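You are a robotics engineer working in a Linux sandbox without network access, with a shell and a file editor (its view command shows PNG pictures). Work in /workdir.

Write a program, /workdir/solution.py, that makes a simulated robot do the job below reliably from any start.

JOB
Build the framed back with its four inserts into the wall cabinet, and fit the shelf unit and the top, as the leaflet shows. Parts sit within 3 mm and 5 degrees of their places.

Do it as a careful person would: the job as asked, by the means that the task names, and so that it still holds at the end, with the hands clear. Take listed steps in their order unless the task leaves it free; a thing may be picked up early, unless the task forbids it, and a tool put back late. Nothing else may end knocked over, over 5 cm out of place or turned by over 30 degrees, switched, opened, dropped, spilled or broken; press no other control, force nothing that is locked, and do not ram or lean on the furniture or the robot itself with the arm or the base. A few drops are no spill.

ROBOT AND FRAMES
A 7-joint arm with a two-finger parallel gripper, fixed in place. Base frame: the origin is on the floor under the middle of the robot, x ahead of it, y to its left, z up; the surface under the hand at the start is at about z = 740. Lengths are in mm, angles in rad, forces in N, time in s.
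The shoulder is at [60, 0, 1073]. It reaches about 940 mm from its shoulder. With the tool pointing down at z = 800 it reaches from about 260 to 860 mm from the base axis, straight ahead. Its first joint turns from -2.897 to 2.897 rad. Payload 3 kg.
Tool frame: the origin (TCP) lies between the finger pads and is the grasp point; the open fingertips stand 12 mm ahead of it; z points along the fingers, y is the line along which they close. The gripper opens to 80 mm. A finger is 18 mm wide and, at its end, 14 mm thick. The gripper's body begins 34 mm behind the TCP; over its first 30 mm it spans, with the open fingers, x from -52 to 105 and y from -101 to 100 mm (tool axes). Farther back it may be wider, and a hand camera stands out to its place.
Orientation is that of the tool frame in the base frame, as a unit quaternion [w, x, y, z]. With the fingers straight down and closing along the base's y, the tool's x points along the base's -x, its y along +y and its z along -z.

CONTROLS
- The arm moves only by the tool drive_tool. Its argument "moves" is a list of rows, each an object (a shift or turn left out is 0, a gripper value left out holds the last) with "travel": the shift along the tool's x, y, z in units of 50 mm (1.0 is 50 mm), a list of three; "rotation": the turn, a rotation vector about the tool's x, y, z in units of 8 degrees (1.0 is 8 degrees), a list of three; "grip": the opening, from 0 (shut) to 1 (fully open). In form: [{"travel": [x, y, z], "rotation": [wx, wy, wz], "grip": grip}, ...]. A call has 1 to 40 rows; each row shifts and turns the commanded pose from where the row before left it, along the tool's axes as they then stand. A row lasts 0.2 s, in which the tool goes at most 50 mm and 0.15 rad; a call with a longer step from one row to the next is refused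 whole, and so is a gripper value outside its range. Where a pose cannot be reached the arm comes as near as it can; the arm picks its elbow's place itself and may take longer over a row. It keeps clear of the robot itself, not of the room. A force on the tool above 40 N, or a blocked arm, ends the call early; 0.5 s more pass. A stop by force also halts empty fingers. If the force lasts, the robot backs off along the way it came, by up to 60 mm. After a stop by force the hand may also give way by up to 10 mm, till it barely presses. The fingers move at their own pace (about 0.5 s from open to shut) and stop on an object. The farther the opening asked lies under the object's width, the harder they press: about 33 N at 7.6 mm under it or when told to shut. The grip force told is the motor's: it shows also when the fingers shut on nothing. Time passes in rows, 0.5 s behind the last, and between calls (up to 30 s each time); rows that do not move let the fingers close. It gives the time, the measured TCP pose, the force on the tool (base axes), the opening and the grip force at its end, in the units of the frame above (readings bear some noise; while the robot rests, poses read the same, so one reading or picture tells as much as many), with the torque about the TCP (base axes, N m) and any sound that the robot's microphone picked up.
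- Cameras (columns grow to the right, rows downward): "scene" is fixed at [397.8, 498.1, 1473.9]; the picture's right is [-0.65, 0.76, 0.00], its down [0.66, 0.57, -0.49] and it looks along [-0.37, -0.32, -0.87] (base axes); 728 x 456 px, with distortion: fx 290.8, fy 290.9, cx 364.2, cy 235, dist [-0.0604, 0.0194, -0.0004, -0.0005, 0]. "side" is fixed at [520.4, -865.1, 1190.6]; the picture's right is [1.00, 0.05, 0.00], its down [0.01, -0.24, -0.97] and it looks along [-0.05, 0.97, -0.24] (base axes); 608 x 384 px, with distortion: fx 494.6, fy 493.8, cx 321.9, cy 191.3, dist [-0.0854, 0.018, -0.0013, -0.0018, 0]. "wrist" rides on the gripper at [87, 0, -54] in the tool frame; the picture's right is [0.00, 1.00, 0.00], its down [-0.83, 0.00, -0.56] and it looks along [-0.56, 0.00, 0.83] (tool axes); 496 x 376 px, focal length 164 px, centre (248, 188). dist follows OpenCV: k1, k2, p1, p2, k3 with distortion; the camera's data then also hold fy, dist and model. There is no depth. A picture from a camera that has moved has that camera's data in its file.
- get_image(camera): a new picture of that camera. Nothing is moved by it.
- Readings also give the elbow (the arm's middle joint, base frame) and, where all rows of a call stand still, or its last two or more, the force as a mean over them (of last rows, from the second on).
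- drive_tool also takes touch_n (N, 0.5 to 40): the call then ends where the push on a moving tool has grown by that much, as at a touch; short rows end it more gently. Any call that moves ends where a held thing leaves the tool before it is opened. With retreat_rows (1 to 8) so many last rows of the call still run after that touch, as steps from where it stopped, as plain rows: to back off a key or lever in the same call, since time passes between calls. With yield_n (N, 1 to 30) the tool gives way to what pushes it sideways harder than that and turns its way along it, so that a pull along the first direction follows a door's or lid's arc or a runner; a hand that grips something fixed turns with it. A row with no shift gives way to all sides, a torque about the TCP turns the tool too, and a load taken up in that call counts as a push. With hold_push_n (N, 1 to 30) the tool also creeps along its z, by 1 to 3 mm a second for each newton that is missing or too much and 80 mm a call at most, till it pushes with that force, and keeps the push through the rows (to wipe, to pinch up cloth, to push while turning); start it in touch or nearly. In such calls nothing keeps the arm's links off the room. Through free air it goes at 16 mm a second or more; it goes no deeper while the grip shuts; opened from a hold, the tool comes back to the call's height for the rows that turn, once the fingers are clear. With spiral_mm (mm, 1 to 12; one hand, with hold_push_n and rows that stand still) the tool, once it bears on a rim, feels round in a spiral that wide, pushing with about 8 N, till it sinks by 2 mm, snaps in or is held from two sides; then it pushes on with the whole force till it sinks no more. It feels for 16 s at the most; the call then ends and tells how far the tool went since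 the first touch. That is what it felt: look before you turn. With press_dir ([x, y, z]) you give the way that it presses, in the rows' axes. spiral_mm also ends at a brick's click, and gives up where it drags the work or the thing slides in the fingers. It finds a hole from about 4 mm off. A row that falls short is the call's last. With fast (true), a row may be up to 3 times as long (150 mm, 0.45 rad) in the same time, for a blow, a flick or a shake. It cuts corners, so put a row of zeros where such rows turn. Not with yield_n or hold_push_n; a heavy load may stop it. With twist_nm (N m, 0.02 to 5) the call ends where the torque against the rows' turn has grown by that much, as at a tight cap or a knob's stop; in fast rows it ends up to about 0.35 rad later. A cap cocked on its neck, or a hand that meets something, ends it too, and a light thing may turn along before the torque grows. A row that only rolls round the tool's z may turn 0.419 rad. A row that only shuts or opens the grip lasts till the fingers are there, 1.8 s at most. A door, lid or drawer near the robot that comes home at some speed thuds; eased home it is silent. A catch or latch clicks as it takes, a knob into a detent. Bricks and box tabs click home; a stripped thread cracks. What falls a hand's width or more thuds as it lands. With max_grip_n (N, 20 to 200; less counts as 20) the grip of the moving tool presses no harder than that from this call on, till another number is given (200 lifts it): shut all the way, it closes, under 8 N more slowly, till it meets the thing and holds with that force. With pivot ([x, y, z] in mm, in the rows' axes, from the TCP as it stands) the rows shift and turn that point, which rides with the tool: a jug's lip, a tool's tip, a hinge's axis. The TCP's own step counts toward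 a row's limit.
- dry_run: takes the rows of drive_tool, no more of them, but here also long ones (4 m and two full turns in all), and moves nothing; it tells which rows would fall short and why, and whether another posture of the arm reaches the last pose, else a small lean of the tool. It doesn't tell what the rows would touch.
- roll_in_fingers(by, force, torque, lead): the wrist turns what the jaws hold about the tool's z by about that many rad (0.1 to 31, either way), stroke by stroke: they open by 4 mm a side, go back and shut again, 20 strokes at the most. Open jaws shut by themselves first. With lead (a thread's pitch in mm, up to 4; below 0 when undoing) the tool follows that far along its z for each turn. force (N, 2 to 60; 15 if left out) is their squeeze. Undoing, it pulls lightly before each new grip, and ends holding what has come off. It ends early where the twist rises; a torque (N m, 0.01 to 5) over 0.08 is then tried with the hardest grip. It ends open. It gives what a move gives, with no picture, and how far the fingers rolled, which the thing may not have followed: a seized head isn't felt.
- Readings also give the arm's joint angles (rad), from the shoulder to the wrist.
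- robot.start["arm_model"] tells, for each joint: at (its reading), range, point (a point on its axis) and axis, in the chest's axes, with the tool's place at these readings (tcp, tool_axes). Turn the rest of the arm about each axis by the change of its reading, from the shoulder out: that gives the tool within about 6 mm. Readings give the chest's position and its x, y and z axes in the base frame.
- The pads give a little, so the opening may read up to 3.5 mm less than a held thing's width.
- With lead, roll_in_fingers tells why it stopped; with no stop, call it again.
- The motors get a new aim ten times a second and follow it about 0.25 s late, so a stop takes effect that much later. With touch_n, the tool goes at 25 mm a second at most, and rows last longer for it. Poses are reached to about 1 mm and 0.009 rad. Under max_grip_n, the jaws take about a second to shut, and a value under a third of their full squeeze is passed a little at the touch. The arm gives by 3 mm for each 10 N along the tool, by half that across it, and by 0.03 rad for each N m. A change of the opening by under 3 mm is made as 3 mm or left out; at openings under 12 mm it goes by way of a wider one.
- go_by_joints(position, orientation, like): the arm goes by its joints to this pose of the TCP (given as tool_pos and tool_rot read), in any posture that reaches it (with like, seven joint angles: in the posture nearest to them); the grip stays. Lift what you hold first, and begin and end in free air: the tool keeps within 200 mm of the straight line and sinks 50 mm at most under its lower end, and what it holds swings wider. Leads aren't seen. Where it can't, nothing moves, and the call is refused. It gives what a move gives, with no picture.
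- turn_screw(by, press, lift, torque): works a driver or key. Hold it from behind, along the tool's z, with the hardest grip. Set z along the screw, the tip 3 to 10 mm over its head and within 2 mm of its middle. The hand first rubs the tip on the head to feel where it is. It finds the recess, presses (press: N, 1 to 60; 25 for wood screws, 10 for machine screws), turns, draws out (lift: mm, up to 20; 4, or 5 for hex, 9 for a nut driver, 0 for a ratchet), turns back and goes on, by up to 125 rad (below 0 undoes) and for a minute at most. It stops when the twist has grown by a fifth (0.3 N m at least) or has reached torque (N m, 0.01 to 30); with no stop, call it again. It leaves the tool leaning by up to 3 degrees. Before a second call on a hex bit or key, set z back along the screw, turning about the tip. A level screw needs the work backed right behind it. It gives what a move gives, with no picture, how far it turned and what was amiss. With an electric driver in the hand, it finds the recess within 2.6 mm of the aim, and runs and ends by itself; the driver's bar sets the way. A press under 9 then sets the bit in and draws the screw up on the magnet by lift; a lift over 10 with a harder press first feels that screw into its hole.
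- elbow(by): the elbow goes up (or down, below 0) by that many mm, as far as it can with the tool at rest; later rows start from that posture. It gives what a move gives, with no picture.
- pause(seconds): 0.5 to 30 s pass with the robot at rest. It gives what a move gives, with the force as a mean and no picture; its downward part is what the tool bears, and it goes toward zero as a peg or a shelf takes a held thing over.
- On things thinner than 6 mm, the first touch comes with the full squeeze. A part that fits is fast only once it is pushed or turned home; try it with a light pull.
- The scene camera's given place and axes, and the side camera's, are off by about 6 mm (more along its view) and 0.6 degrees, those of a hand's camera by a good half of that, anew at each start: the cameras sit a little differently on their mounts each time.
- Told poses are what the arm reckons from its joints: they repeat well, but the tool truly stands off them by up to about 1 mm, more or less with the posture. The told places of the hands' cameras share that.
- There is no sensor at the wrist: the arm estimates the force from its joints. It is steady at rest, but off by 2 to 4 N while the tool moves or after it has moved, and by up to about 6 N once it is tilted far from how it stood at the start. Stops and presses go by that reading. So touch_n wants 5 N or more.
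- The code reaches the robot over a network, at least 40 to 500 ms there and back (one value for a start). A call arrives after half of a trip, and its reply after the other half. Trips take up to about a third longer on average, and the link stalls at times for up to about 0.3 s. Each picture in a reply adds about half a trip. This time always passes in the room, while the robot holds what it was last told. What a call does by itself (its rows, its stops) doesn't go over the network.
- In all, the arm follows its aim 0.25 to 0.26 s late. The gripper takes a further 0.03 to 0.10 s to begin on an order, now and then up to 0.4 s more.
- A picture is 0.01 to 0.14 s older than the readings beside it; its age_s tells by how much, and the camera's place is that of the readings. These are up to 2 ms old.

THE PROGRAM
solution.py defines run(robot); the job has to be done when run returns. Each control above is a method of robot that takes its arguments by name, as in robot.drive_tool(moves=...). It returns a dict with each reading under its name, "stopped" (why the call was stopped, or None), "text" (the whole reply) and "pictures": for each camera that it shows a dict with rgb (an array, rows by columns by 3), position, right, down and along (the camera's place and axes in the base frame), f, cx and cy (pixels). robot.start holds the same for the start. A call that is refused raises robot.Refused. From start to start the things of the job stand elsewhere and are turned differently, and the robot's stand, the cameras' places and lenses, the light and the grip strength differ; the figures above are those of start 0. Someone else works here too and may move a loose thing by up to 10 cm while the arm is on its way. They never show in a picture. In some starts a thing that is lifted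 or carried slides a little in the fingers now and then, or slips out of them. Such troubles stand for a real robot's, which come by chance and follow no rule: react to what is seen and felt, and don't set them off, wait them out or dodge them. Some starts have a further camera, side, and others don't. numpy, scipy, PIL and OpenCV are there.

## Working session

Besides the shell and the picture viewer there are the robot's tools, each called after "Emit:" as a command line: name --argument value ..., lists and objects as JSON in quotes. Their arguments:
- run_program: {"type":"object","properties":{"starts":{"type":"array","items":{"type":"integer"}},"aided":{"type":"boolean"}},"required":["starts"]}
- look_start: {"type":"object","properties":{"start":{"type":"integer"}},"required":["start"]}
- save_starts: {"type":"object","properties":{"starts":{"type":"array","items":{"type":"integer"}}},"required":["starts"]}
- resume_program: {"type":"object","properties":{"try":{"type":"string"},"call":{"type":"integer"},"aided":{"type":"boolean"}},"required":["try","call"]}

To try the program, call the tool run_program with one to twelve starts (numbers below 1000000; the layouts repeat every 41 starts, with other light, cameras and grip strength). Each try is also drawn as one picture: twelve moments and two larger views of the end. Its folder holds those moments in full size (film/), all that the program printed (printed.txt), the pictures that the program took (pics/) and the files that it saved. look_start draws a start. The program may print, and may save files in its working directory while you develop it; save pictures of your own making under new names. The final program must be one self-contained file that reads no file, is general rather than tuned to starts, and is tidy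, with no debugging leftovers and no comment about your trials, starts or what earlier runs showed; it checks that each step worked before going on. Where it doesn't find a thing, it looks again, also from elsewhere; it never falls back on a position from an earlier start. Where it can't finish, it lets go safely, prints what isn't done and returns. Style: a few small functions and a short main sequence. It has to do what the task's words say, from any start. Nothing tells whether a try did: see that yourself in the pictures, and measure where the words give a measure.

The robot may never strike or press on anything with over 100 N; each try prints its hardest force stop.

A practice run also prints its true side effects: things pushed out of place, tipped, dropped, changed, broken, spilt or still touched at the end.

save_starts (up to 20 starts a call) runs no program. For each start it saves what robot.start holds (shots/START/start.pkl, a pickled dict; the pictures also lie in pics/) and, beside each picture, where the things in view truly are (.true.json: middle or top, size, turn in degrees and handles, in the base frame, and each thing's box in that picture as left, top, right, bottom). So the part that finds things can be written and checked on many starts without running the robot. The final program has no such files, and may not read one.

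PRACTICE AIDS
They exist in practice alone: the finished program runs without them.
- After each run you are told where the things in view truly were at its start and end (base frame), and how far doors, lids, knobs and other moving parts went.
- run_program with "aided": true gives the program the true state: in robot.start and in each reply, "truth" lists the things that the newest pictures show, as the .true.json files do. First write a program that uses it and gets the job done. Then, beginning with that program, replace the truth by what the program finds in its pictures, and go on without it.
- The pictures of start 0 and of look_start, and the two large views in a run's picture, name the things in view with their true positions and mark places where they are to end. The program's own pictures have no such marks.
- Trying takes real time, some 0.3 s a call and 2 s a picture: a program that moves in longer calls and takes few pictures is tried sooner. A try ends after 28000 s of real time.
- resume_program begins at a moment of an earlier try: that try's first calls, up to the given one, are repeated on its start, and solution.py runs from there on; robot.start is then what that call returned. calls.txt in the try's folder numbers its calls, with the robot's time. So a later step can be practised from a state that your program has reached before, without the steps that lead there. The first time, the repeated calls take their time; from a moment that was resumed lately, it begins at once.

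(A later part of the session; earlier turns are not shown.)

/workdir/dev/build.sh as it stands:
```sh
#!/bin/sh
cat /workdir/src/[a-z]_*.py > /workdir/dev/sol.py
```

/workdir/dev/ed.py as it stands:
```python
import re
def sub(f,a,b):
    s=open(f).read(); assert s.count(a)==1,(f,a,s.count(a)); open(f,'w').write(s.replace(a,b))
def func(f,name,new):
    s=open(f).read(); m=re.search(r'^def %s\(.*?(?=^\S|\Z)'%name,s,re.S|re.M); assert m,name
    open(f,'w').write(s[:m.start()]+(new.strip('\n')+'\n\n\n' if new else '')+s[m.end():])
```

```bash
cd /workdir; ls; wc -l src/*.py; cat dev/final.sh; cat dev/use.sh; cat tmp/hdr.py
```

```text
__pycache__
bak
dev
pics
runs
shots
solution.py
src
start0
tmp
  208 src/a_geometry.py
  321 src/b_vision.py
  159 src/c_arm.py
  181 src/d_survey.py
  307 src/e_planning.py
  205 src/f_handling.py
  310 src/g_placing.py
   50 src/h_main.py
 1741 total
#!/bin/sh
# writes the self-contained solution.py
cd /workdir/dev; ./build.sh
python - <<'P'
import re
s=open('/workdir/dev/sol.py').read()
s=''.join(l for l in s.splitlines(True) if not re.match(r' *print\("(   |! )',l) and not l.rstrip().endswith('# dev'))
s=re.sub(r'\n{4,}','\n\n\n',s).rstrip()+'\n'
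open('/workdir/solution.py','w').write(s)
P
python -m py_compile /workdir/solution.py; python -m pyflakes /workdir/solution.py 2>/dev/null; grep -c "" /workdir/solution.py; grep -n "print(" /workdir/solution.py
#!/bin/sh
# use.sh 'RESUME=...' 'STOP=3' ... : writes the dev solution.py
cd /workdir/dev; ./build.sh; cp wrapper.py ../solution.py; for a in "$@"; do echo "$a" >> ../solution.py; done
import sys; sys.path.insert(0,'/workdir/dev')
import ed
sub=lambda f,*a: ed.sub(f'/workdir/src/{f}.py',*a); func=lambda f,*a: ed.func(f'/workdir/src/{f}.py',*a)
```

```bash
cd /workdir; cat src/f_handling.py
```

```text
# ---------------------------------------------------------------- picking up

def steer(arm, target, **options):
    """Bring the load, or else the tool, to a pose, making good what the moves before missed by."""
    held = arm.load.place if arm.load else np.eye(4)
    tool = pose(*arm.lag) @ target @ inv(held)
    stopped = arm.slide(tool, step=np.clip(norm((tool - arm.aim)[:3, 3]) / 4, 1.5, 6), **options)
    if not stopped:
        arm.lag = (arm.lag + 0.6 * (target - arm.pose @ held)[:3, 3]).clip(-1, 1) * (1, 1, 0)
    return stopped


def sight(part, views, scene, sigma=RESTING):
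    """Fit a part that waits. One in a rack is seen edge-on, so the rack and its neighbours tell where it is."""
    if part.carrier:
        fit(part.carrier, views, scene, np.multiply(sigma, 0.6), carried=riders(part.carrier, scene))
        return fit(Thing(part.shape, part.pose), views, without(part, scene), (0.2, 0.5, 0.2, 0.5, 0.1, 0.3))
    score = fit(part, views, scene, sigma)
    if sigma is RESTING and part.shape in (*RAILS, STILE, TOP) and (shift := slid(part, views)).any():
        part.pose = part.pose @ pose(*shift)
        return fit(part, views, scene, sigma)
    return score


def look_at(arm, point, heading, scene):
    """A close view of a point from one side, as a list that is empty if the hand has no room there."""
    for height in (100, 170, 250):
        if (joints := reach(pose(*point, rz=heading) @ pose(-70, 0, height) @ DOWN, 0, arm.opening, scene, 3)[1]) is not None:
            with contextlib.suppress(Unreachable):
                travel(arm, joints, scene)
                return [arm.look()]
    return []


def side_view(arm, rail, scene):
    """A view across a rail, which shows both its ends."""
    across = direction(rail.pose[:, 0]) + 90
    across += 180 * (np.cos(np.radians(across - bearing(rail.middle))) < 0)
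    return look_at(arm, rail.middle, across, scene) or look_at(arm, rail.middle, across + 180, scene)


def falls(thing, views, scene, radius):
    """Guesses at where a thing is now: by its outline as it stands or lies level, and by its silhouette as it lies anyhow."""
    shape, silhouettes = thing.shape, Silhouettes(thing.shape, views, scene)
    ways = (4,) if shape in FLAT else (0, 4) if shape in RAILS else (0, 4, 5) if shape is SHELF else (0,)
    rests = [raised(resting(shape, LIES[way]), BENCH + z) for way in ways for z in (0, 14)[:1 + (shape in RAILS + FLAT)]]
    places = [place for rest in rests for _, place in candidates(shape, rest, views, thing.middle, radius)]
    places += silhouettes.search(thing.middle, radius) + [thing.pose] * bool(thing.carrier)
    return [(silhouettes.likeness(place), place) for place in places]


def strayed(views, scene, least):
    """The things that are loose on the bench and not where some views should show them."""
    shown = [t for t in scene if t.shape in (CARCASS, *GRIPS) and not t.carrier and in_sight(t, views, scene)]
    scores = [fit(Thing(t.shape, t.pose), views, without(t, scene), (1.5, 1.5, 0.7, 0.15, 0.15, 0.5)) for t in shown]
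    print("   watch", [(t.name, round(float(s), 2)) for t, s in zip(shown, scores)])
    return [t for t, score in zip(shown, scores) if score < least]


def relocate(arm, thing, views, radius, known, scene, least):
    """Find a thing among the known ones in some views, and measure it closely if it has fallen; returns whether it is found."""
    if sight(thing, views, known) > 0.7:
        return True
    found = Thing(thing.shape, thing.pose)
    if not locate(found, falls(found, views, known, radius), views, known, least - 0.1):
        return False
    print("! found again", thing.name, offset(thing.pose, found.pose), found.pose[2, :3])
    if found.pose[2, 2] < 0.999 or thing.shape in FLAT:
        headings = bearing(found.middle) + np.arange(0, 360, 90)
        views = views[-3:] + [view for heading in headings for view in look_at(arm, found.middle, heading, scene)]
        if not locate(found, [(0.6, found.pose)] + falls(found, views, known, thing.shape.radius / 2), views, known, least):
            return False
        print("! measured", thing.name, offset(thing.pose, found.pose), found.pose[2, :3])
    toppled = abs(found.pose[2, :3] @ thing.pose[2, :3]) < 0.7
    thing.carrier, thing.pose = None if toppled else thing.carrier, found.pose
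    return True


def find_again(arm, thing, scene):
    """Look for a thing and any that it has knocked: around the place where it was, and then from farther off."""
    azimuth, radius, views = bearing(thing.middle), min(norm((thing.middle - SHOULDER)[:2]), 660), []
    for turn, height, search, least in ((0, 320, 220, 1.15), (20, 400, 350, 1.05), (45, 400, 700, 0.95)):
        for side in (-1, 0, 1):
            for joints in itertools.islice(postures(viewpoint(azimuth - side * turn, radius, height, 70 * side)), 1):
                with contextlib.suppress(Unreachable):
                    travel(arm, joints, scene)
                    views.append(arm.look())
                    views[-1].free &= ~views[-1].cover([arm.load] if arm.load else [], 3)
        lost = [thing] + strayed(views, without(thing, scene), 0.5)
        known = [t for t in scene if t not in lost]
        for one in sorted(lost, key=lambda t: -t.shape.radius):
            known += [one] * relocate(arm, one, views, search, known, scene, least if one is thing else 1.15)
        if thing in known:
            return
    raise Trouble(f"the {thing.name} is not found")


def seize(arm, part, hold, scene):
    """Close the fingers on a part and return True, or else find anew what was not in its place."""
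    arm.grip(hold.opening)
    views = side_view(arm, part, scene) if part.shape in RAILS and not part.carrier else []
    travel(arm, hold.joints, scene)
    arm.lag[:] = 0
    views.append(arm.look())
    before = part.pose  # dev
    expected, score, lost = part.middle, sight(part, views, scene), strayed(views[-1:], scene, 0.3)
    print("   far fit %.2f" % score, offset(before, part.pose))
    there = score > 0.5 and not lost and norm(part.middle - expected) < 15
    across = (part.pose @ hold.grasp)[:3, 1]
    above = pose(*40 * ((0, 0, 1) - across[2] * across))       # along the part's faces, as it may lean
    if there and not arm.slide(above @ part.pose @ hold.grasp @ hold.lean, step=10, touch_n=15):
        views.append(arm.look())
        before = part.pose  # dev
        sight(part, views, scene, (1, 1, 0.7, 0.15, 0.15, 0.5))
        score = fit(Thing(part.shape, part.pose), views[-1:], without(part, scene), (0.3, 0.5, 0.3, 0.3, 0.1, 0.3))
        print("   near fit %.2f" % score, offset(before, part.pose))
        if score > 0.3 and not steer(arm, part.pose @ hold.grasp @ hold.lean, touch_n=15):
            arm.grip(0)
            missed = offset(part.pose @ hold.grasp @ hold.lean, arm.pose)
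            print("   gripped", arm.opening, missed)
            if -2.5 < arm.opening - hold.width < 2.5 + 12 * abs(hold.lean[1, 2]):
                arm.load, arm.home = part, Thing(part.shape, part.place, part.carrier)
                part.place, part.carrier = inv(hold.grasp @ pose(missed[0], 0, missed[2], ry=missed[4])), arm
                scene.remove(part)
                return True
            arm.grip(hold.opening)
    arm.slide(link_poses(hold.joints)[-1])
    for thing in lost or [part]:
        find_again(arm, thing, scene)
    return False


def release(arm, seat, scene):
    """Open the fingers and draw them off upward till they are above the load, which stays in a seat."""
    part, arm.load = arm.load, None
    arm.grip(ajar(arm.opening))
    part.place, part.carrier = seat.place, seat.carrier
    scene.append(part)
    arm.slide(raised(arm.pose, 30), step=10)
    arm.slide(raised(arm.aim, max(50, apply(part.pose, part.shape.points)[:, 2].max() + 25 - arm.aim[2, 3])))


def shift(arm, plan, scene):
    """Drag or carry a part to another spot on the bench; returns whether the hand got hold of it."""
    part, hold, spot, height = plan
    print("   shift", part.name, round(hold.cost, 1), offset(DOWN, hold.grasp), offset(np.eye(4), hold.lean), offset(part.pose, spot.pose), height)
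    if not seize(arm, part, hold, scene):
        return False
    goal = raised(spot.pose, np.clip(part.middle[2] - spot.middle[2], -1, 1)) @ inv(part.place)
    arm.slide(raised(arm.aim, height or 90), step=10)
    if height:
        arm.slide(raised(goal, height), raised(goal, -1 * (height > 1)), step=6, touch_n=12)
    else:
        insert(arm, spot, scene)
    release(arm, Thing(part.shape, part.pose), scene)
    return True


def rake(arm, part, scene, tried):
    """Push a part that the fingers cannot get round into the open, or draw it there by pressing on it."""
    before = part.pose
    find_again(arm, part, scene)
    if norm(offset(before, part.pose)) > 8:
        return
    if not (plan := choose_stroke(part, without(part, scene), tried)):
        raise Trouble(f"the hand cannot get at the {part.name}")
    tried.append(plan)
    joints, start, stroke, pressing = plan
    print("! rake", part.name, start[:3, 3], start[:3, 2], stroke, pressing)
    arm.grip(0)
    travel(arm, joints, scene)
    arm.slide(raised(start, 3 * pressing), step=10, touch_n=8)
    if pressing:
        arm.slide(*[arm.aim] * 10, pose(*stroke) @ arm.aim, step=3, hold_push_n=8, press_dir=list(-start[2, :3]))
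    else:
        arm.slide(pose(*stroke) @ raised(arm.aim, 0.5), step=5, touch_n=10)
    moved = (arm.pose - start)[:2, 3] / (1 + pressing)
    arm.slide(pose(*-5 * stroke / norm(stroke)) @ raised(arm.aim, 5), raised(arm.aim, 80), step=20)
    part.place, part.carrier = pose(*moved) @ part.pose, None
    find_again(arm, part, scene)


def fetch(arm, shape, seats, scene):
    """Pick up a part of a shape, after shifting it if it lies badly; returns the seat that the hold suits."""
    tried = []
    for _ in range(9):
        part, hold = choose_part(shape, seats, scene)
        later = [thing for thing in scene if thing.shape is not shape or in_cabinet(thing)]
        if not hold and not part.carrier and (plan := choose_shift(part, seats, scene, later)):
            shift(arm, plan, scene)
            continue
        hold = hold or choose_hold(part, seats, without(part, scene), 28)
        if not hold:
            rake(arm, part, scene, tried)
            continue
        print("   hold", part.name, round(hold.cost, 1), offset(DOWN, hold.grasp), offset(np.eye(4), hold.lean))
        if seize(arm, part, hold, scene):
            arm.slide(raised(arm.aim, 30), step=10, touch_n=20)
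            arm.slide(raised(arm.aim, 60))
            for thing in (part, arm.home, hold.seat) if lie(hold.seat.pose) == 1 else ():
                thing.place = thing.place @ resting(shape, LIES[1])         # the same either way up
            return hold.seat
    raise Trouble(f"the {NAMES[shape]} cannot be picked up")
```

```bash
cd /workdir; cat src/g_placing.py; cat src/h_main.py
```

```text
# ---------------------------------------------------------------- fitting in

BACK = -46                          # the middle plane of the framed back, in the carcass's frame
FRAME = [(BOTTOM_RAIL, [pose(0, BACK, 7)]),
         (STILE, [pose(-132, BACK, 26, rz=180), pose(132, BACK, 26)])]
FILLING = [(MUNTIN, [pose(0, BACK, 26)]),
           (INSERT, [pose(-65.5, BACK, 31), pose(65.5, BACK, 31)]),
           (MID_RAIL, [pose(0, BACK, 95)]),
           (SHELF, [pose(67, 6.2, 10)]),
           (MUNTIN, [pose(0, BACK, 112)]),
           (INSERT, [pose(-65.5, BACK, 117), pose(65.5, BACK, 117)]),
           (TOP_RAIL, [pose(0, BACK, 181)]),
           (TOP, [pose(0, 0, 205)])]
STAYED, PUSHED = (0.6, 0.6, 0.4, 0.01, 0.01, 0.15), (3, 3, 0.6, 0.01, 0.01, 1)      # how far off the carcass may be
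NUDGES = ((0, 0), (0, -0.9), (0, 0.7), (1, -0.3)), ((0, 0), (-1, 0.4), (0, -1.5), (2.5, -0.3), (-2.5, 0))


def refit(thing, view, scene, tight, loose, frame=None):
    """Fit a thing that has probably stayed put; the loose fit counts only where it is clearly a better one."""
    moved, others = Thing(thing.shape, thing.pose), without(thing, scene)
    before = thing.pose  # dev
    score, moved_score = fit(thing, [view], others, tight, frame), fit(moved, [view], others, loose, frame)
    F = pose(*thing.middle) if frame is None else frame  # dev
    print("   fit %s %.2f" % (thing.name, score), offset(F, thing.pose @ inv(before) @ F), "%.2f" % moved_score, offset(F, moved.pose @ inv(before) @ F))
    if moved_score > score + 0.04:
        thing.pose = moved.pose
    return max(score, moved_score)


def edge_on(load):
    """Whether a load is held by its faces, so that the camera lies in its plane."""
    return abs(load.place[1, 1]) > 0.9


def track_load(load, view, scene):
    """Bring the load's place in the hand up to date."""
    pads = load.pose @ pose(*inv(load.place)[:3, 3])
    if load.shape in FLAT and edge_on(load):
        before = load.place  # dev
        fit(load, [view], scene, (0.01, 0.5, 0.01, 0.3, 0.01, 0.3), pads)
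        print("   held", offset(before, load.place))
    elif load.shape in RAILS and edge_on(load):
        refit(load, view, scene, (0.01, 0.5, 0.2, 0.3, 0.1, 0.3), (0.01, 0.5, 5, 0.3, 2.5, 0.3), pads)
    else:
        refit(load, view, scene, (0.7, 0.7, 0.7, 0.7, 0.7, 0.3), (1.5, 1.5, 5, 3, 3, 0.5), pose(*pads[:3, 3]))


def observe(arm, seat, scene, *earlier, slide=0, pivot=0, proof=0.12):
    """Take a picture and update the load and what its seat is in; a flat load may have slid or pivoted by so much."""
    view, base, screens = arm.look(), seat.carrier, scene + [arm.load]
    if pivot and arm.load.shape in FLAT and edge_on(arm.load):
        arm.load.place = slipped(arm.load, [*earlier, view], scene, slide, pivot, proof)
    track_load(arm.load, view, scene)
    view.as_expected = True
    if base and not in_cabinet(seat):
        fit(base, [view], screens, STAYED, carried=riders(base, scene))
    elif base and seat.shape is not TOP and in_sight(base, [view], screens):
        view.as_expected = refit(base, view, screens, STAYED, PUSHED) > 0.35
    return view


def glimpsed(carcass, view, scene):
    """Whether a view past the held top shows the carcass by the parts in it. It is too poor to tell a slight shift."""
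    known = carcass.pose
    there = fit(carcass, [view], scene, (1.2, 1.2, 0.6, 0.01, 0.01, 0.3), carried=riders(carcass, scene)) > 0.42
    print("   glimpse", there, offset(known, carcass.pose))
    if not there or norm(offset(known, carcass.pose)[:2]) < 2.5:
        carcass.pose = known
    return there


def origin(seat):
    """The frame at a seat that has the axes of what the seat is in."""
    return (seat.carrier.pose if seat.carrier else np.eye(4)) @ pose(*seat.place[:3, 3])


def misplaced(part, seat):
    """How far a part is off a seat."""
    return offset(origin(seat), part.pose @ inv(seat.pose) @ origin(seat))


def at(z, x=0, y=0, rx=0, ry=0, rz=0):
    """A point on the way in, as an offset from the seat."""
    return np.array([x, y, z, rx, ry, rz], float)


def gate(height, to, x=0, y=0):
    """A leg past a narrow place at a height, with two halts before it for the arm to settle."""
    return [at(z, x, y) for z in (height + 7, height + 4, to)]


def legs(seat):
    """The way into a seat, as lists of points; the first leg only leads to the start."""
    shape, out, stiles = seat.shape, np.sign(seat.place[0, 3]), 181 - seat.place[2, 3]
    if not in_cabinet(seat):
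        return [[at(26)], gate(11, -3)]
    if shape in (BOTTOM_RAIL, TOP_RAIL):    # in from behind, one end first
        return [[at(15, -2, -22, rz=3)], [at(15, -2, -10, rz=3), at(15, 1.5, -10, rz=3), at(15, 1.5, -4), at(15, 0.5, 0.5)],
                [at(14), at(2 + 4 * (shape is TOP_RAIL))], [at(-3)]]
    if shape is STILE:                      # into the groove, then along it to the mortise
        return [[at(26, -3 * out)], gate(11, 7, -3 * out), [at(7, out), at(-3, out / 2)]]
    if shape is MID_RAIL:
        return [[at(106, -2.5, -4.7, -30, 3)], [at(55)], gate(11, -3)]
    if shape is INSERT and stiles > 100:    # into the stile's groove, then outward past the muntin's tenon
        return [[at(167, -2 * out)], gate(150, 145, -2 * out), [at(90, out)] + gate(75, 70, out), [at(59, out)], gate(6, -3)]
    if shape is INSERT:
        return [[at(92, out / 2)], gate(75, 70, out / 2), [at(59, out / 2)], gate(6, -3)]
    if shape is SHELF:
        return [[at(24, -4)], gate(4, -3)]
    return [[at(26)], gate(11 if shape is MUNTIN else 8, -3)]


def waypoint(seat, point):
    """A part's pose at a point of its way in. The back can tip backward, so its parts keep a little to the front."""
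    return origin(seat) @ pose(*point + at(0, y=0.15 * (seat.place[1, 3] == BACK))) @ inv(origin(seat)) @ seat.pose


def height_left(load, seat):
    """How far the highest point of the load's lower side is above its seat."""
    corners = list(itertools.product(*np.c_[load.shape.low, load.shape.high]))
    now, seated = (apply(inv(origin(seat)) @ thing.pose, corners)[:, 2] for thing in (load, seat))
    return (now - seated)[seated < seated.min() + 1].max()


def jiggle(arm, seat):
    """Work the load to and fro under a light push."""
    shifts = [(0, 0), (0, -1.4), (1.8, -0.5), (0, 1), (-1.8, -0.5), (0, -1.4), (0, 0.8), (0, 0)]
    arm.slide(*[pose(*origin(seat)[:3, :3] @ (x, y, -2)) @ arm.aim for x, y in shifts], step=1.5)


def follow(arm, leg, nudge, seat):
    """Take the load along a leg of its way in, up to where it meets something; returns how far it falls short."""
    for point in leg:
        for attempt in range(2):
            stopped = steer(arm, waypoint(seat, point + nudge), touch_n=8)
            height = misplaced(arm.load, seat)[2]
            print("   at", point + nudge, misplaced(arm.load, seat), "STOP" if stopped else "")
            if not stopped or height < point[2] + 2:
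                break
            if height < 1.3 or height > 13 or attempt:
                return height - leg[-1][2]
            jiggle(arm, seat)
    return height - leg[-1][2]


def get_through(arm, leg, nudges, seat, scene):
    """Follow a leg to its end; where the load is held up, back off and try a little to the side."""
    goal = leg[-1][2]
    narrow = goal > 0 and seat.shape in FLAT
    for nudge in nudges:
        short = follow(arm, leg, at(0, *nudge), seat)
        observe(arm, seat, scene, slide=0.5, pivot=7 * (narrow and seat.shape is INSERT and short > 0.7), proof=0.07)
        left = max(height_left(arm.load, seat), goal + 1)
        print("   end", misplaced(arm.load, seat), "left %.1f" % height_left(arm.load, seat))
        if left < max(0, goal) + 2.3 and not (narrow and short > 1.05):
            return True
        print("   RETRY")
        arm.slide(raised(arm.aim, 8))
        ahead = [point for point in leg if point[2] < left]
        leg = gate(left, 0, *ahead[0][:2])[:2] + ahead
    return False


def thread(arm, seat, scene):
    """Work the middle rail between the stiles: one end first, and leaning so that its tenons' corners find the grooves."""
    for y in (0, -1.2, 0.8, -2.4):
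        for z, x, tilt in ((106, -2.5, 3), (90.3, -2.5, 3), (90.3, 1.3, 3), (84.3, 1.3, 0), (75, 0.3, 0)):
            steer(arm, waypoint(seat, at(z, x, y - 4.7, -30, tilt)), touch_n=6)
        landed = misplaced(arm.load, seat)[2]
        for point in (at(-0.3, 0, -3.2, -30), at(-1.5, 0, -2, -30), at(-6.5, 0, 0.6), at(-8.5, 0, 0.2)):
            steer(arm, waypoint(seat, point + at(landed, 0, y)), touch_n=12)
        observe(arm, seat, scene)
        print("   thread %.1f" % landed, misplaced(arm.load, seat), "left %.1f" % height_left(arm.load, seat))
        if height_left(arm.load, seat) < 76.5:
            return True
        print("   RETRY")
        arm.slide(raised(arm.aim, 25), step=8)
    return False


def approach(arm, seat, start, scene, shaken):
    """Bring the load to the start of its way in, measuring it and the carcass as it comes down.

    A load that has been held up has probably pivoted in the fingers. The top would hide the carcass, so it comes down before it.
    """
    height = max(40, 240 - seat.place[2, 3] - start[2]) if in_cabinet(seat) else 25
    for _ in range(3):
        grasp = inv(arm.load.place)
        joints = descent(seat.pose @ grasp, height + 20, arm, scene, waypoint(seat, start) @ grasp)
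        aside = solve(pose(*130 * scene[0].pose[:3, 1]) @ link_poses(joints)[-1], joints)
        peeking = seat.shape is TOP and in_cabinet(seat) and aside is not None
        travel(arm, aside if peeking else joints, scene)
        view = arm.look()
        arm.slide(raised(arm.aim, -20))
        view = observe(arm, seat, scene, view, slide=26, pivot=30 if shaken else 12, proof=-1 if shaken else 0.12)
        if glimpsed(scene[0], view, scene + [arm.load]) if peeking else view.as_expected:
            arm.lag[:] = 0
            arm.slide(*[waypoint(seat, start + at(z)) @ inv(arm.load.place) for z in (height, 12)], step=25, touch_n=10)
            view = arm.look() if seat.shape in FLAT else view
            arm.slide(raised(arm.aim, -12), touch_n=10)
            return observe(arm, seat, scene, view, slide=14, pivot=5)
        find_again(arm, scene[0], scene)
    raise Trouble("the carcass is not seen from above")


def insert(arm, seat, scene, shaken=False):
    """Take the load into its seat, or else draw it out, measure it anew and try once more; returns whether it is in."""
    (start,), *way = legs(seat)
    for again, nudges in enumerate(NUDGES):
        if again:
            print("! withdraw")
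            arm.slide(raised(arm.aim, max(0, BENCH + (250 if in_cabinet(seat) else 60) - arm.load.pose[2, 3])), step=15)
        approach(arm, seat, start, scene, shaken or again)
        threaded = seat.shape is not MID_RAIL or not in_cabinet(seat) or thread(arm, seat, scene)
        if threaded and all(get_through(arm, leg, nudges, seat, scene) for leg in way):
            return True
    return False


def redness(part, view, scene):
    """How red most of a flat part's face is, as far as a view shows it."""
    x, z = np.meshgrid(*[np.linspace(-0.6, 0.6, 8)] * 2)
    y = np.full_like(x, 1.1 * np.sign(apply(inv(part.pose), view.camera[:3, 3])[1]))
    grid = apply(part.pose, part.shape.middle + np.dstack([x, y, z]) * (part.shape.high - part.shape.middle))
    level, weight = view.brightness(grid, red=True)
    seen = (weight.ravel() > 0) & view.unhidden(grid.reshape(-1, 3), scene)
    return np.percentile(level.ravel()[seen], 20) if seen.any() else np.nan


def inspect(arm, part, scene):
    """Look at the cabinet from before or behind, from up to four places; returns whether a part is seen in its seat."""
    carcass, choices = scene[0], []
    for heading, pitch in itertools.product((-90, -60, -120, 90, 60, 120)[:3 if part.shape is SHELF else 6], (-30, -10)):
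        tool = carcass.pose @ pose(part.place[0, 3] / 2, BACK, 270, rz=heading) @ pose(x=-90, ry=pitch) @ DOWN
        cost, joints = reach(tool, 0, arm.opening, scene)
        if joints is not None:
            choices.append((cost + (pitch + 30) / 5 + abs(abs(heading) - 90) / 15 + abs(joints - arm.joints).max(), joints))
    for _, joints in sorted(choices, key=lambda choice: choice[0])[:4]:
        with contextlib.suppress(Unreachable):
            travel(arm, joints, scene)
            view, known = arm.look(), carcass.pose
            fit(carcass, [view], scene, (3, 3, 1, 0.01, 0.01, 0.7))
            twin = Thing(part.shape, part.pose)
            score = fit(twin, [view], without(part, scene), (0.6, 0.6, 0.6, 0.3, 0.3, 0.2))
            print("   seen %.2f" % score, misplaced(twin, part), offset(known, carcass.pose))
            there = score > 0.33
            if part.shape is INSERT:
                there = redness(part, view, scene) > redness(first(STILE, scene), view, scene) + 0.15
            miss, carcass.pose = norm(twin.middle - part.middle), known
            if there and miss < 3:
                return True
    return False


def put_back(arm, scene):
    """Come down with the load to where it was taken from, or near there, and let go."""
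    arm.slide(raised(arm.aim, max(0, BENCH + 250 - arm.load.pose[2, 3])), step=15)
    home = arm.home
    for seat in itertools.chain([home], () if home.carrier else spots(home, LIES[lie(home.pose)], scene)):
        if reach(seat.pose @ inv(arm.load.place), 90, arm.opening, scene)[1] is not None:
            if not insert(arm, seat, scene, shaken=True):
                arm.slide(raised(arm.aim, -20), step=5, touch_n=8)
            return release(arm, seat, scene)
    raise Trouble(f"there is no place to put the {arm.load.name} down")


def remeasure(arm, tool, scene):
    """Measure the carcass with an empty hand, from above a pose of the tool."""
    travel(arm, descent(tool, BENCH + 290 - tool[2, 3], arm, scene), scene)
    refit(scene[0], arm.look(), scene, STAYED, PUSHED)


def recover(arm, scene):
    """Find the part that has slipped out of the fingers: at its old place or under the hand."""
    part, arm.load = arm.load, None
    print("! dropped", part.name, "at", part.middle, "home", arm.home.middle)
    if norm((part.middle - arm.home.middle)[:2]) < 60:
        part.place, part.carrier = arm.home.place, arm.home.carrier
    else:
        part.place, part.carrier = raised(part.pose, BENCH - part.middle[2]), None
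    scene.append(part)
    arm.slide(raised(arm.pose, 60))
    find_again(arm, part, scene)


def install(arm, shape, seats, scene):
    """Put a part of a shape into one of the seats. A fallen one is stood up first; one that does not go in is taken anew."""
    for _ in range(7):
        try:
            seat = fetch(arm, shape, seats, scene)
            part = arm.load
            if not insert(arm, seat, scene):
                print("! put back")
                tool = arm.aim
                put_back(arm, scene)
                if in_cabinet(seat):
                    remeasure(arm, tool, scene)
                continue
            release(arm, seat, scene)
        except Dropped:
            recover(arm, scene)
            continue
        if in_cabinet(seat):
            if inspect(arm, part, scene):
                return
            raise Trouble(f"the {part.name} is not seen in its place")
        print("! stood up", part.name, lie(part.pose))
    raise Trouble(f"the {NAMES[shape]} does not go in")


# ---------------------------------------------------------------- the job

def open_seats(shape, places, scene):
    return vacant([Thing(shape, place, scene[0]) for place in places], scene)


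def make_room(arm, steps, scene):
    """Shift in good time the parts that the hand could not get at later."""
    later = list(scene)
    for seat in [seat for shape, places in steps for seat in open_seats(shape, places, scene)]:
        for _ in range(3):
            part, hold = choose_part(seat.shape, [seat], later)
            plan = not hold and not part.carrier and choose_shift(part, [seat], scene, later)
            try:
                if not plan or shift(arm, plan, scene):
                    break
            except Dropped:
                recover(arm, scene)
        later = without(part, later) + [seat]


def build(arm, steps, scene):
    for shape, places in steps:
        while seats := open_seats(shape, places, scene):
            install(arm, shape, seats, scene)


def give_up(arm, scene, trouble):
    """Put down what the hand holds, lift the hand clear and tell what is left to do."""
    with contextlib.suppress(Trouble, arm.robot.Refused):
        if arm.load:
            put_back(arm, scene)
    with contextlib.suppress(Trouble, arm.robot.Refused):
        if arm.load:
            arm.slide(raised(arm.aim, BENCH - arm.load.middle[2]), step=5, touch_n=6)
            release(arm, Thing(arm.load.shape, arm.load.pose), scene)
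        arm.slide(raised(arm.pose, 60), step=15)
    left = [NAMES[shape] for shape, places in FRAME + FILLING for _ in (open_seats(shape, places, scene) if scene else places)]
    print(f"Not done, as {trouble}. Still to fit: {', '.join(left) or 'nothing'}.")


def run(robot):
    arm, scene = Arm(robot), []
    try:
        survey(arm, scene)
        build(arm, FRAME, scene)
        make_room(arm, FILLING, scene)
        build(arm, FILLING, scene)
    except (Trouble, robot.Refused) as trouble:
        give_up(arm, scene, trouble)
```

```bash
cd /workdir; cat src/e_planning.py
```

```text
# ---------------------------------------------------------------- planning

# Where the fingers may take a part: the thickness between them, the grip's frame, shifts along it and up from it.
GRIPS = {BOTTOM_RAIL: (12, pose(z=22), (0, 25, 50, 75, 100, 120, 136), (0, 3)),
         MID_RAIL: (12, pose(z=18), (0, 25, 50, 75, 95, 110), (0, 7)),
         TOP_RAIL: (12, pose(z=18), (0, 25, 50, 75, 100, 120, 136), (0, 7)),
         STILE: (12, pose(x=-5, z=143), (0, 7), (0, 6, 13)),
         MUNTIN: (12, pose(z=54), (0,), (0, 6)),
         INSERT: (4, pose(z=46), (0, 15, 30, 45), (0, 12)),
         SHELF: (10, pose(x=-67, z=88, rz=90), (0, 18, 32), (0, 4)),
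         TOP: (12, pose(y=-46, z=28), (0, 25, 50, 75, 100), (0, 4))}
Hold = collections.namedtuple("Hold", "cost grasp width lean opening joints seat")


def ajar(width):
    """The opening at which the fingers just clear a part."""
    return max(width + 5, 13)


def standing_grasps(shape):
    width, frame, shifts, rises = GRIPS[shape]
    for x, z, turn, tilt in itertools.product({*shifts, *np.negative(shifts)}, rises, (0, 180), (0, -12, 12, -24, 24, -36, -48)):
        cost = (x / (25 if shape is TOP else 35)) ** 2 + z / 4 + abs(tilt) / 12
        yield cost, frame @ pose(x, 0, z, rz=turn) @ DOWN @ pose(ry=tilt), width


def lying_grasps(shape, turn):
    """From above, or slanting so that the hand can give the part a quarter turn; the fingertips just clear the ground."""
    body = Shape(shape.hull[0]) if shape is SHELF else shape
    for heading in range(0, 360, 90):
        frame = inv(resting(body, pose(rz=heading) @ turn))
        length, width, height = abs((body.high - body.low) @ frame[:3, :3])
        shifts = {0} | {side * (length / 2 - end) for side in (1, -1) for end in (8, 22, 45, 65) if end < length / 2}
        for x, tilt in itertools.product(shifts if width < 72 else (), (0, 20, 42, -48)):
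            fingertip = 12 * np.cos(np.radians(tilt)) + 9 * np.sin(np.radians(abs(tilt)))
            z = max(height - 18, fingertip + height / 5)
            yield abs(x) / 40 + abs(tilt) / 20 - 5, frame @ pose(x, 0, z) @ DOWN @ pose(ry=tilt), width


@functools.cache
def grasps(shape, way):
    """Costs, tool poses in its frame and widths for taking a part that lies in one of the ways; the best first."""
    found = lying_grasps(shape, LIES[way]) if way else standing_grasps(shape)
    return sorted(((cost, grasp, width) for cost, grasp, width in found
                   if gap(Thing(hand(round(ajar(width))), grasp), Thing(shape, np.eye(4))) > 2), key=lambda f: f[0])


def reach(tool, height, opening, scene, limit=99, start=None):
    """Cost and posture for coming straight down from a height to a pose, or to the start of a short way there.

    There is no posture where the cost is over the limit; lack of room costs 100.
    """
    def tightness(room):
        return max(0, 12 - room) / 3 + max(0, 3 - room) * 3 + 100 * (room <= 0)

    base, near = tightness(hand_room(tool, opening, scene)), [tool] if start is None else [tool, start]
    best, tools = (limit - base, None), near + [raised(near[-1], height * share) for share in (0.5, 1)]
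    for extra, joints in enumerate(postures(tool) if best[0] > 0 else ()):
        way = [joints]
        while len(way) < len(tools) and way[-1] is not None:
            way.append(solve(tools[len(way)], way[-1]))
        if way[-1] is not None:
            margin = np.minimum(way - JOINT_LOW, JOINT_HIGH - way).min()
            room = min(arm_room(q, scene) for q in way[:len(near)])
            best = min(best, (extra + tightness(room - 3) + max(0, 0.2 - margin) * 20, way[-1]), key=lambda b: b[0])
        if best[0] <= extra + 1:
            break
    return (np.inf, None) if best[1] is None else (base + best[0], best[1])


def descent(tool, height, arm, scene, start=None):
    """The best posture for coming down to a pose, however tight it is."""
    if (joints := reach(tool, height, arm.opening, scene, np.inf, start)[1]) is None:
        raise Trouble("the place is out of reach")
    return joints


def take(part, grasp, width, scene, limit):
    """The best way to close on a part with a grasp, or None; on a loose one, the hand may be offset or lean sideways."""
    loose, best = not part.carrier and width < 40, None
    for y, roll in ((0, 0), (1.5, 0), (-1.5, 0), (0, 9), (0, -9), (0, 18), (0, -18))[:7 if loose else 1]:
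        lean, opening, extra = pose(y=y, rx=roll), ajar(width) + abs(roll) / 2.2, abs(y) + abs(roll) / 1.5
        if extra < limit:
            cost, joints = reach(part.pose @ grasp @ lean, 90, opening, scene, limit - extra)
            if joints is not None:
                best, limit = Hold(cost + extra, grasp, width, lean, opening, joints, None), cost + extra
    return best


def on_bench(part, scene):
    """Whether at least the middle half of a part is over the bench."""
    points = apply(inv(first(FURNITURE, scene).pose) @ part.pose, (part.shape.points + part.shape.middle) / 2)
    return ((BENCH_TOP.low - 20 < points) & (points < BENCH_TOP.high + 10))[:, :2].all()


def ground(part):
    """The frame on the bench under a part."""
    return pose(*part.middle[:2], BENCH, rz=direction((part.pose @ inv(LIES[lie(part.pose)]))[:, 0]))


def spots(part, turn, scene):
    """Free places on the bench for a part that is turned so, the nearest first."""
    here = ground(part)
    room = 12 if lie(part.pose) else min(8, *(gap(part, thing) - 1 for thing in scene))
    steps = (0, 35, -35, 70, -70, 110, -110, 160, -160, 220, -220, 300, -300)
    for x, y, yaw in sorted(itertools.product(steps, steps, (0, 25, -25, 60, -60, 90)), key=lambda m: norm(np.multiply(m, (1, 1, 2)))):
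        spot = Thing(part.shape, here @ pose(x, y, rz=yaw) @ resting(part.shape, turn))
        if on_bench(spot, scene) and all(gap(spot, thing, 13) > room for thing in scene):
            yield spot


def vacant(seats, scene):
    return [seat for seat in seats if all(norm(t.middle - seat.middle) > 35 for t in riders(seat.carrier, scene))]


def stands(part, scene):
    """Seats in a rack or on the bench in which a quarter turn stands a fallen part upright, or at least on end."""
    shape, way = part.shape, lie(part.pose)
    on_end = way == 1 or (way > 3 and shape not in POSTS)
    turns = LIES[2:4] if on_end else LIES[:1 + (shape in REVERSIBLE)]
    if shape in FLAT or (shape is MID_RAIL and on_end):
        rack = first(POST_RACK if shape in POSTS else INSERT_RACK, scene)
        sockets = [Thing(kind, place, rack) for kind, place in CONTENTS[rack.shape] if kind in (shape, INSERT)]
        return [Thing(shape, raised(socket.place, 6 * (shape is MID_RAIL)) @ resting(shape, turn), rack)
                for socket in vacant(sockets, scene) for turn in turns]
    return [spot for turn in turns for spot in itertools.islice(spots(part, turn, scene), 0, 40, 5)]


def choose_hold(part, seats, scene, limit):
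    """The hold that best suits both where a part is and one of its seats, or None; a fallen part's seats are its stands."""
    best, turns = None, (0, 180)[:1 + (part.shape in SYMMETRIC)]
    drop = 3 * (part.shape is STILE and limit > 15)         # at a pinch, a stile falls the last bit by itself
    seats = [Thing(seat.shape, seat.place @ pose(rz=turn), seat.carrier)
             for seat in (stands(part, scene) if lie(part.pose) else seats) for turn in turns]
    for cost, grasp, width in grasps(part.shape, lie(part.pose)):
        goals = [(seat, goal) for seat in seats if (goal := raised(seat.pose @ grasp, drop))[2, 2] < -0.6]
        hold = cost < limit and goals and take(part, grasp, width, scene, limit - cost)
        for seat, goal in goals if hold else ():
            blind = seat.carrier and ((seat.place @ grasp)[0, 0] * seat.place[0, 3] > 20 or goal[2, 0] > 0.6)
            total = cost + hold.cost + 8 * bool(blind) + 6 * bool(hold.lean[1, 2])
            height = 225 - seat.place[2, 3] if seat.carrier is scene[0] else 70
            if total < limit and (total := total + reach(goal, height, ajar(width), scene, limit - total)[0]) < limit:
                best, limit = hold._replace(cost=total, seat=seat), total
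    return best


def free_way(tools, joints, opening, scene):
    """Whether arm and hand have room as the tool goes on from a posture through some poses."""
    for tool in tools:
        joints = solve(tool, joints)
        if joints is None or arm_room(joints, scene) < 5 or hand_room(tool, opening, scene) < 1:
            return False
    return True


def passable(part, hold, spot, height, scene):
    """Whether a held part can go to a spot and be let go there: straight at a height over the bench, or else by the joints."""
    start, goal = part.pose @ hold.grasp @ hold.lean, spot.pose @ hold.grasp
    if height is None:
        return reach(goal, 90, hold.opening, scene, 15)[1] is not None
    room = min(5, *(gap(part, thing) - 1 for thing in scene))
    tools = between(raised(start, height), raised(goal, height), 15, 6) + [goal, raised(goal, 80)]
    return free_way(tools, hold.joints, hold.opening, scene) and all(
        gap(Thing(part.shape, tool @ inv(hold.grasp)), thing, 6) >= room for tool in tools for thing in scene)


def choose_shift(part, seats, scene, later):
    """How to shift a part, or one beside it, such that it can be taken to its seat in a later scene; or None."""
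    later = without(part, later)
    for thing in [part] + [t for t in later if t.shape in GRIPS and not t.carrier and gap(part, t) < 25]:
        way, others = lie(thing.pose), without(thing, scene)
        holds = holds_on(thing, others)
        for spot in spots(thing, LIES[way], others) if holds else ():
            moved, rest = (spot, later) if thing is part else (part, without(thing, later) + [spot])
            for height, hold in itertools.product((0.5, 50, 130, None), holds[:12]) if choose_hold(moved, seats, rest, 12) else ():
                balanced = thing.shape is not TOP or abs(hold.grasp[0, 3]) < 60
                if (height == 0.5 or balanced) and passable(thing, hold, spot, height, others):
                    return thing, hold, spot, height
    return None


def holds_on(part, scene):
    """All the ways to close on a part where it is, the best first."""
    holds = [hold._replace(cost=hold.cost + cost / 4) for cost, grasp, width in grasps(part.shape, lie(part.pose))
             if (hold := take(part, grasp, width, scene, 28))]
    return sorted(holds, key=lambda hold: hold.cost)


def freedom(part, scene):
    """How well the hand can get at a part, and how safe it is from the bench's edge."""
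    holds = (take(part, grasp, width, scene, 16) for _, grasp, width in grasps(part.shape, lie(part.pose)))
    hardship = next((hold.cost for hold in holds if hold), 80)
    middle = apply(inv(first(FURNITURE, scene).pose), part.middle)
    brink = min(50, *(middle - BENCH_TOP.low)[:2], *(BENCH_TOP.high - middle)[:2])
    return min(gap(part, thing, 30) for thing in scene) + brink - max(700, norm((part.middle - SHOULDER)[:2])) / 8 - hardship


def strokes(part, scene):
    """The shifts over the bench for which a part has room, with how free each leaves it; the best first."""
    found, rooms = [], [min(gap(part, thing), 2) - 2.5 for thing in scene]
    settled = ground(part) @ resting(part.shape, LIES[lie(part.pose) or 4 * (part.shape in FLAT)])
    for angle in direction(part.pose[:, part.shape.long]) + np.arange(0, 360, 15):
        for far in range(12, 301, 12):
            stroke = far * pose(rz=angle)[:3, 0]
            moved = Thing(part.shape, pose(*stroke) @ part.pose)
            if not on_bench(moved, scene) or any(gap(moved, thing, 2) < room for thing, room in zip(scene, rooms)):
                break
            if far in (36, 72, 120, 180, 240, 300):
                found.append((freedom(Thing(part.shape, pose(*stroke) @ settled), scene) - far / 8, stroke))
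    return sorted(found, key=lambda f: -f[0])


def touches(part, stroke):
    """Costs and tool poses for the shut fingers to come down on a part, or just behind it, before a stroke; the best first."""
    frame = pose(*part.middle[:2], rz=direction(stroke))
    points, found = apply(inv(frame) @ part.pose, part.shape.points), []
    lengthwise = (inv(frame) @ part.pose)[:3, part.shape.long] * part.shape.radius
    pressable = norm(stroke) < 130 and (part.shape not in FLAT or lie(part.pose) > 3)
    leans = [(0, 0), *itertools.product((18, 34, 48), range(0, 360, 45))]
    for (lean, azimuth), heading in itertools.product(leans, range(0, 360, 90)):
        turn = pose(rz=direction(lengthwise) + azimuth) @ pose(ry=lean) @ pose(rz=heading - azimuth) @ DOWN
        tips = apply(turn, fingers(0).points)
        lowest = tips[tips[:, 2] < tips[:, 2].min() + 1].mean(0)
        for y in (0, 9, -9, 20, -20):
            if len(band := points[abs(points[:, 1] - y) < 12]):
                rear = band[band[:, 0] < band[:, 0].min() + 8]
                z = max(BENCH + 1.3, rear[:, 2].min() * 0.7 + rear[:, 2].max() * 0.3) - tips[:, 2].min()
                x = rear[:, 0].min() - 5 - tips[tips[:, 2] + z < band[:, 2].max() + 5, 0].max()
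                found.append((lean / 5 + abs(y) / 3, frame @ pose(x, y - lowest[1], z) @ turn, False))
        for share in (0, 0.35, -0.35, 0.7, -0.7, 0.92, -0.92) if pressable else ():
            x, y, _ = share * lengthwise
            top = points[norm(points[:, :2] - (x, y), axis=1) < 38, 2].max()
            found.append((20 + lean / 5 + 20 * abs(share), frame @ pose(*(x, y, top) - lowest) @ turn, True))
    return sorted(found, key=lambda f: f[0])


def choose_stroke(part, scene, tried):
    """A new way for the shut fingers to push or draw a part into the open: posture, start, stroke and whether they press on it."""
    best, plan = freedom(part, scene) - 60, None
    for gain, stroke in strokes(part, scene)[:30]:
        for cost, start, pressing in touches(part, stroke):
            if gain - cost <= best:
                break
            if any(norm((start - old)[:3, 3]) < 10 and norm(stroke - way) < 40 for _, old, way, _ in tried):
                continue
            joints = reach(start, 60, 0, scene if pressing else scene + [part], 16)[1]
            if joints is not None and free_way(between(start, pose(*stroke) @ start, 15, 6), joints, 0, scene):
                best, plan = gain - cost, (joints, start, stroke, pressing)
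    return plan


def choose_part(shape, seats, scene):
    """The loose part of a shape to go next, and its hold if it has a good one.

    One that has fallen against the carcass has to go first; else a fallen one is preferred, and then the farthest.
    """
    parts = [thing for thing in scene if thing.shape is shape and not in_cabinet(thing)]
    parts.sort(key=lambda part: (bool(part.carrier and not lie(part.pose)), -norm(part.middle - SHOULDER)))
    parts = [part for part in parts if gap(part, scene[0]) < 10] or parts
    for limit, part in itertools.product((15, 28) if shape in FLAT else (15,), parts):
        if hold := choose_hold(part, seats, without(part, scene), limit):
            return part, hold
    return parts[0], None


def overhead(joints, height):
    """The posture with the tool turned about the same way, but at a height and well within reach."""
    tool = link_poses(joints)[-1]
    radius = np.clip(norm((tool[:3, 3] - SHOULDER)[:2]), 380, 540)
    tool[:3, 3] = viewpoint(bearing(tool[:3, 3]), radius, height)[:3, 3]
    return next((q for turn in (0, 25, -25, 50, -50) if (q := solve(tool @ pose(rz=turn), joints)) is not None), joints)


def room_along(arm, postures, scene):
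    """How near arm, hand and load come to anything while they swing through some postures."""
    steps = [q for a, b in zip(postures, postures[1:]) for q in np.linspace(a, b, int(abs(b - a).max() / 0.06) + 1)]
    return min(min(arm_room(q, scene), hand_room(link_poses(q)[-1], arm.opening, scene, arm.load)) for q in steps)


def in_the_open(arm, joints, height, scene):
    """The posture raised straight up till it has room all round and is at least so high, as far as the arm reaches."""
    while link_poses(joints)[-1][2, 3] < BENCH + height or room_along(arm, [joints] * 2, scene) < 30:
        if (higher := solve(raised(link_poses(joints)[-1], 20), joints)) is None:
            break
        joints = higher
    return joints


def travel(arm, goal, scene):
    """Go to a posture: straight up out of a narrow place, by the joints through free air, and straight down."""
    room, route = 5, None
    for low, high in ((0, 460), (300, 460), (480, 560)):
        start, end = (in_the_open(arm, joints, low, scene) for joints in (arm.joints, goal))
        for stops in ([], [end], [start], [start, end]):
            way = [start, *(overhead(stop, high) for stop in stops), end]
            if room < 26 and (here := room_along(arm, way, scene)) > room:
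                room, route = here, way
    print("   travel", round(room), route and len(route), route and [round((link_poses(a)[-1] - link_poses(b)[-1])[2, 3]) for a, b in ((route[0], arm.joints), (route[-1], goal))])
    if not route or (route[0] is not arm.joints and arm.slide(link_poses(route[0])[-1], step=20)):
        raise Unreachable("the arm finds no free way")
    for start, end in zip(route, route[1:]):    # the robot may take a way of its own on a long swing, which a load cannot afford
        for joints in np.linspace(start, end, 2 + int(abs(end - start).max() / 0.8) * bool(arm.load))[1:]:
            arm.swing(joints)
    if route[-1] is not goal and arm.slide(link_poses(goal)[-1], step=20, touch_n=15):
        raise Unreachable("the hand meets something on its way down")
```

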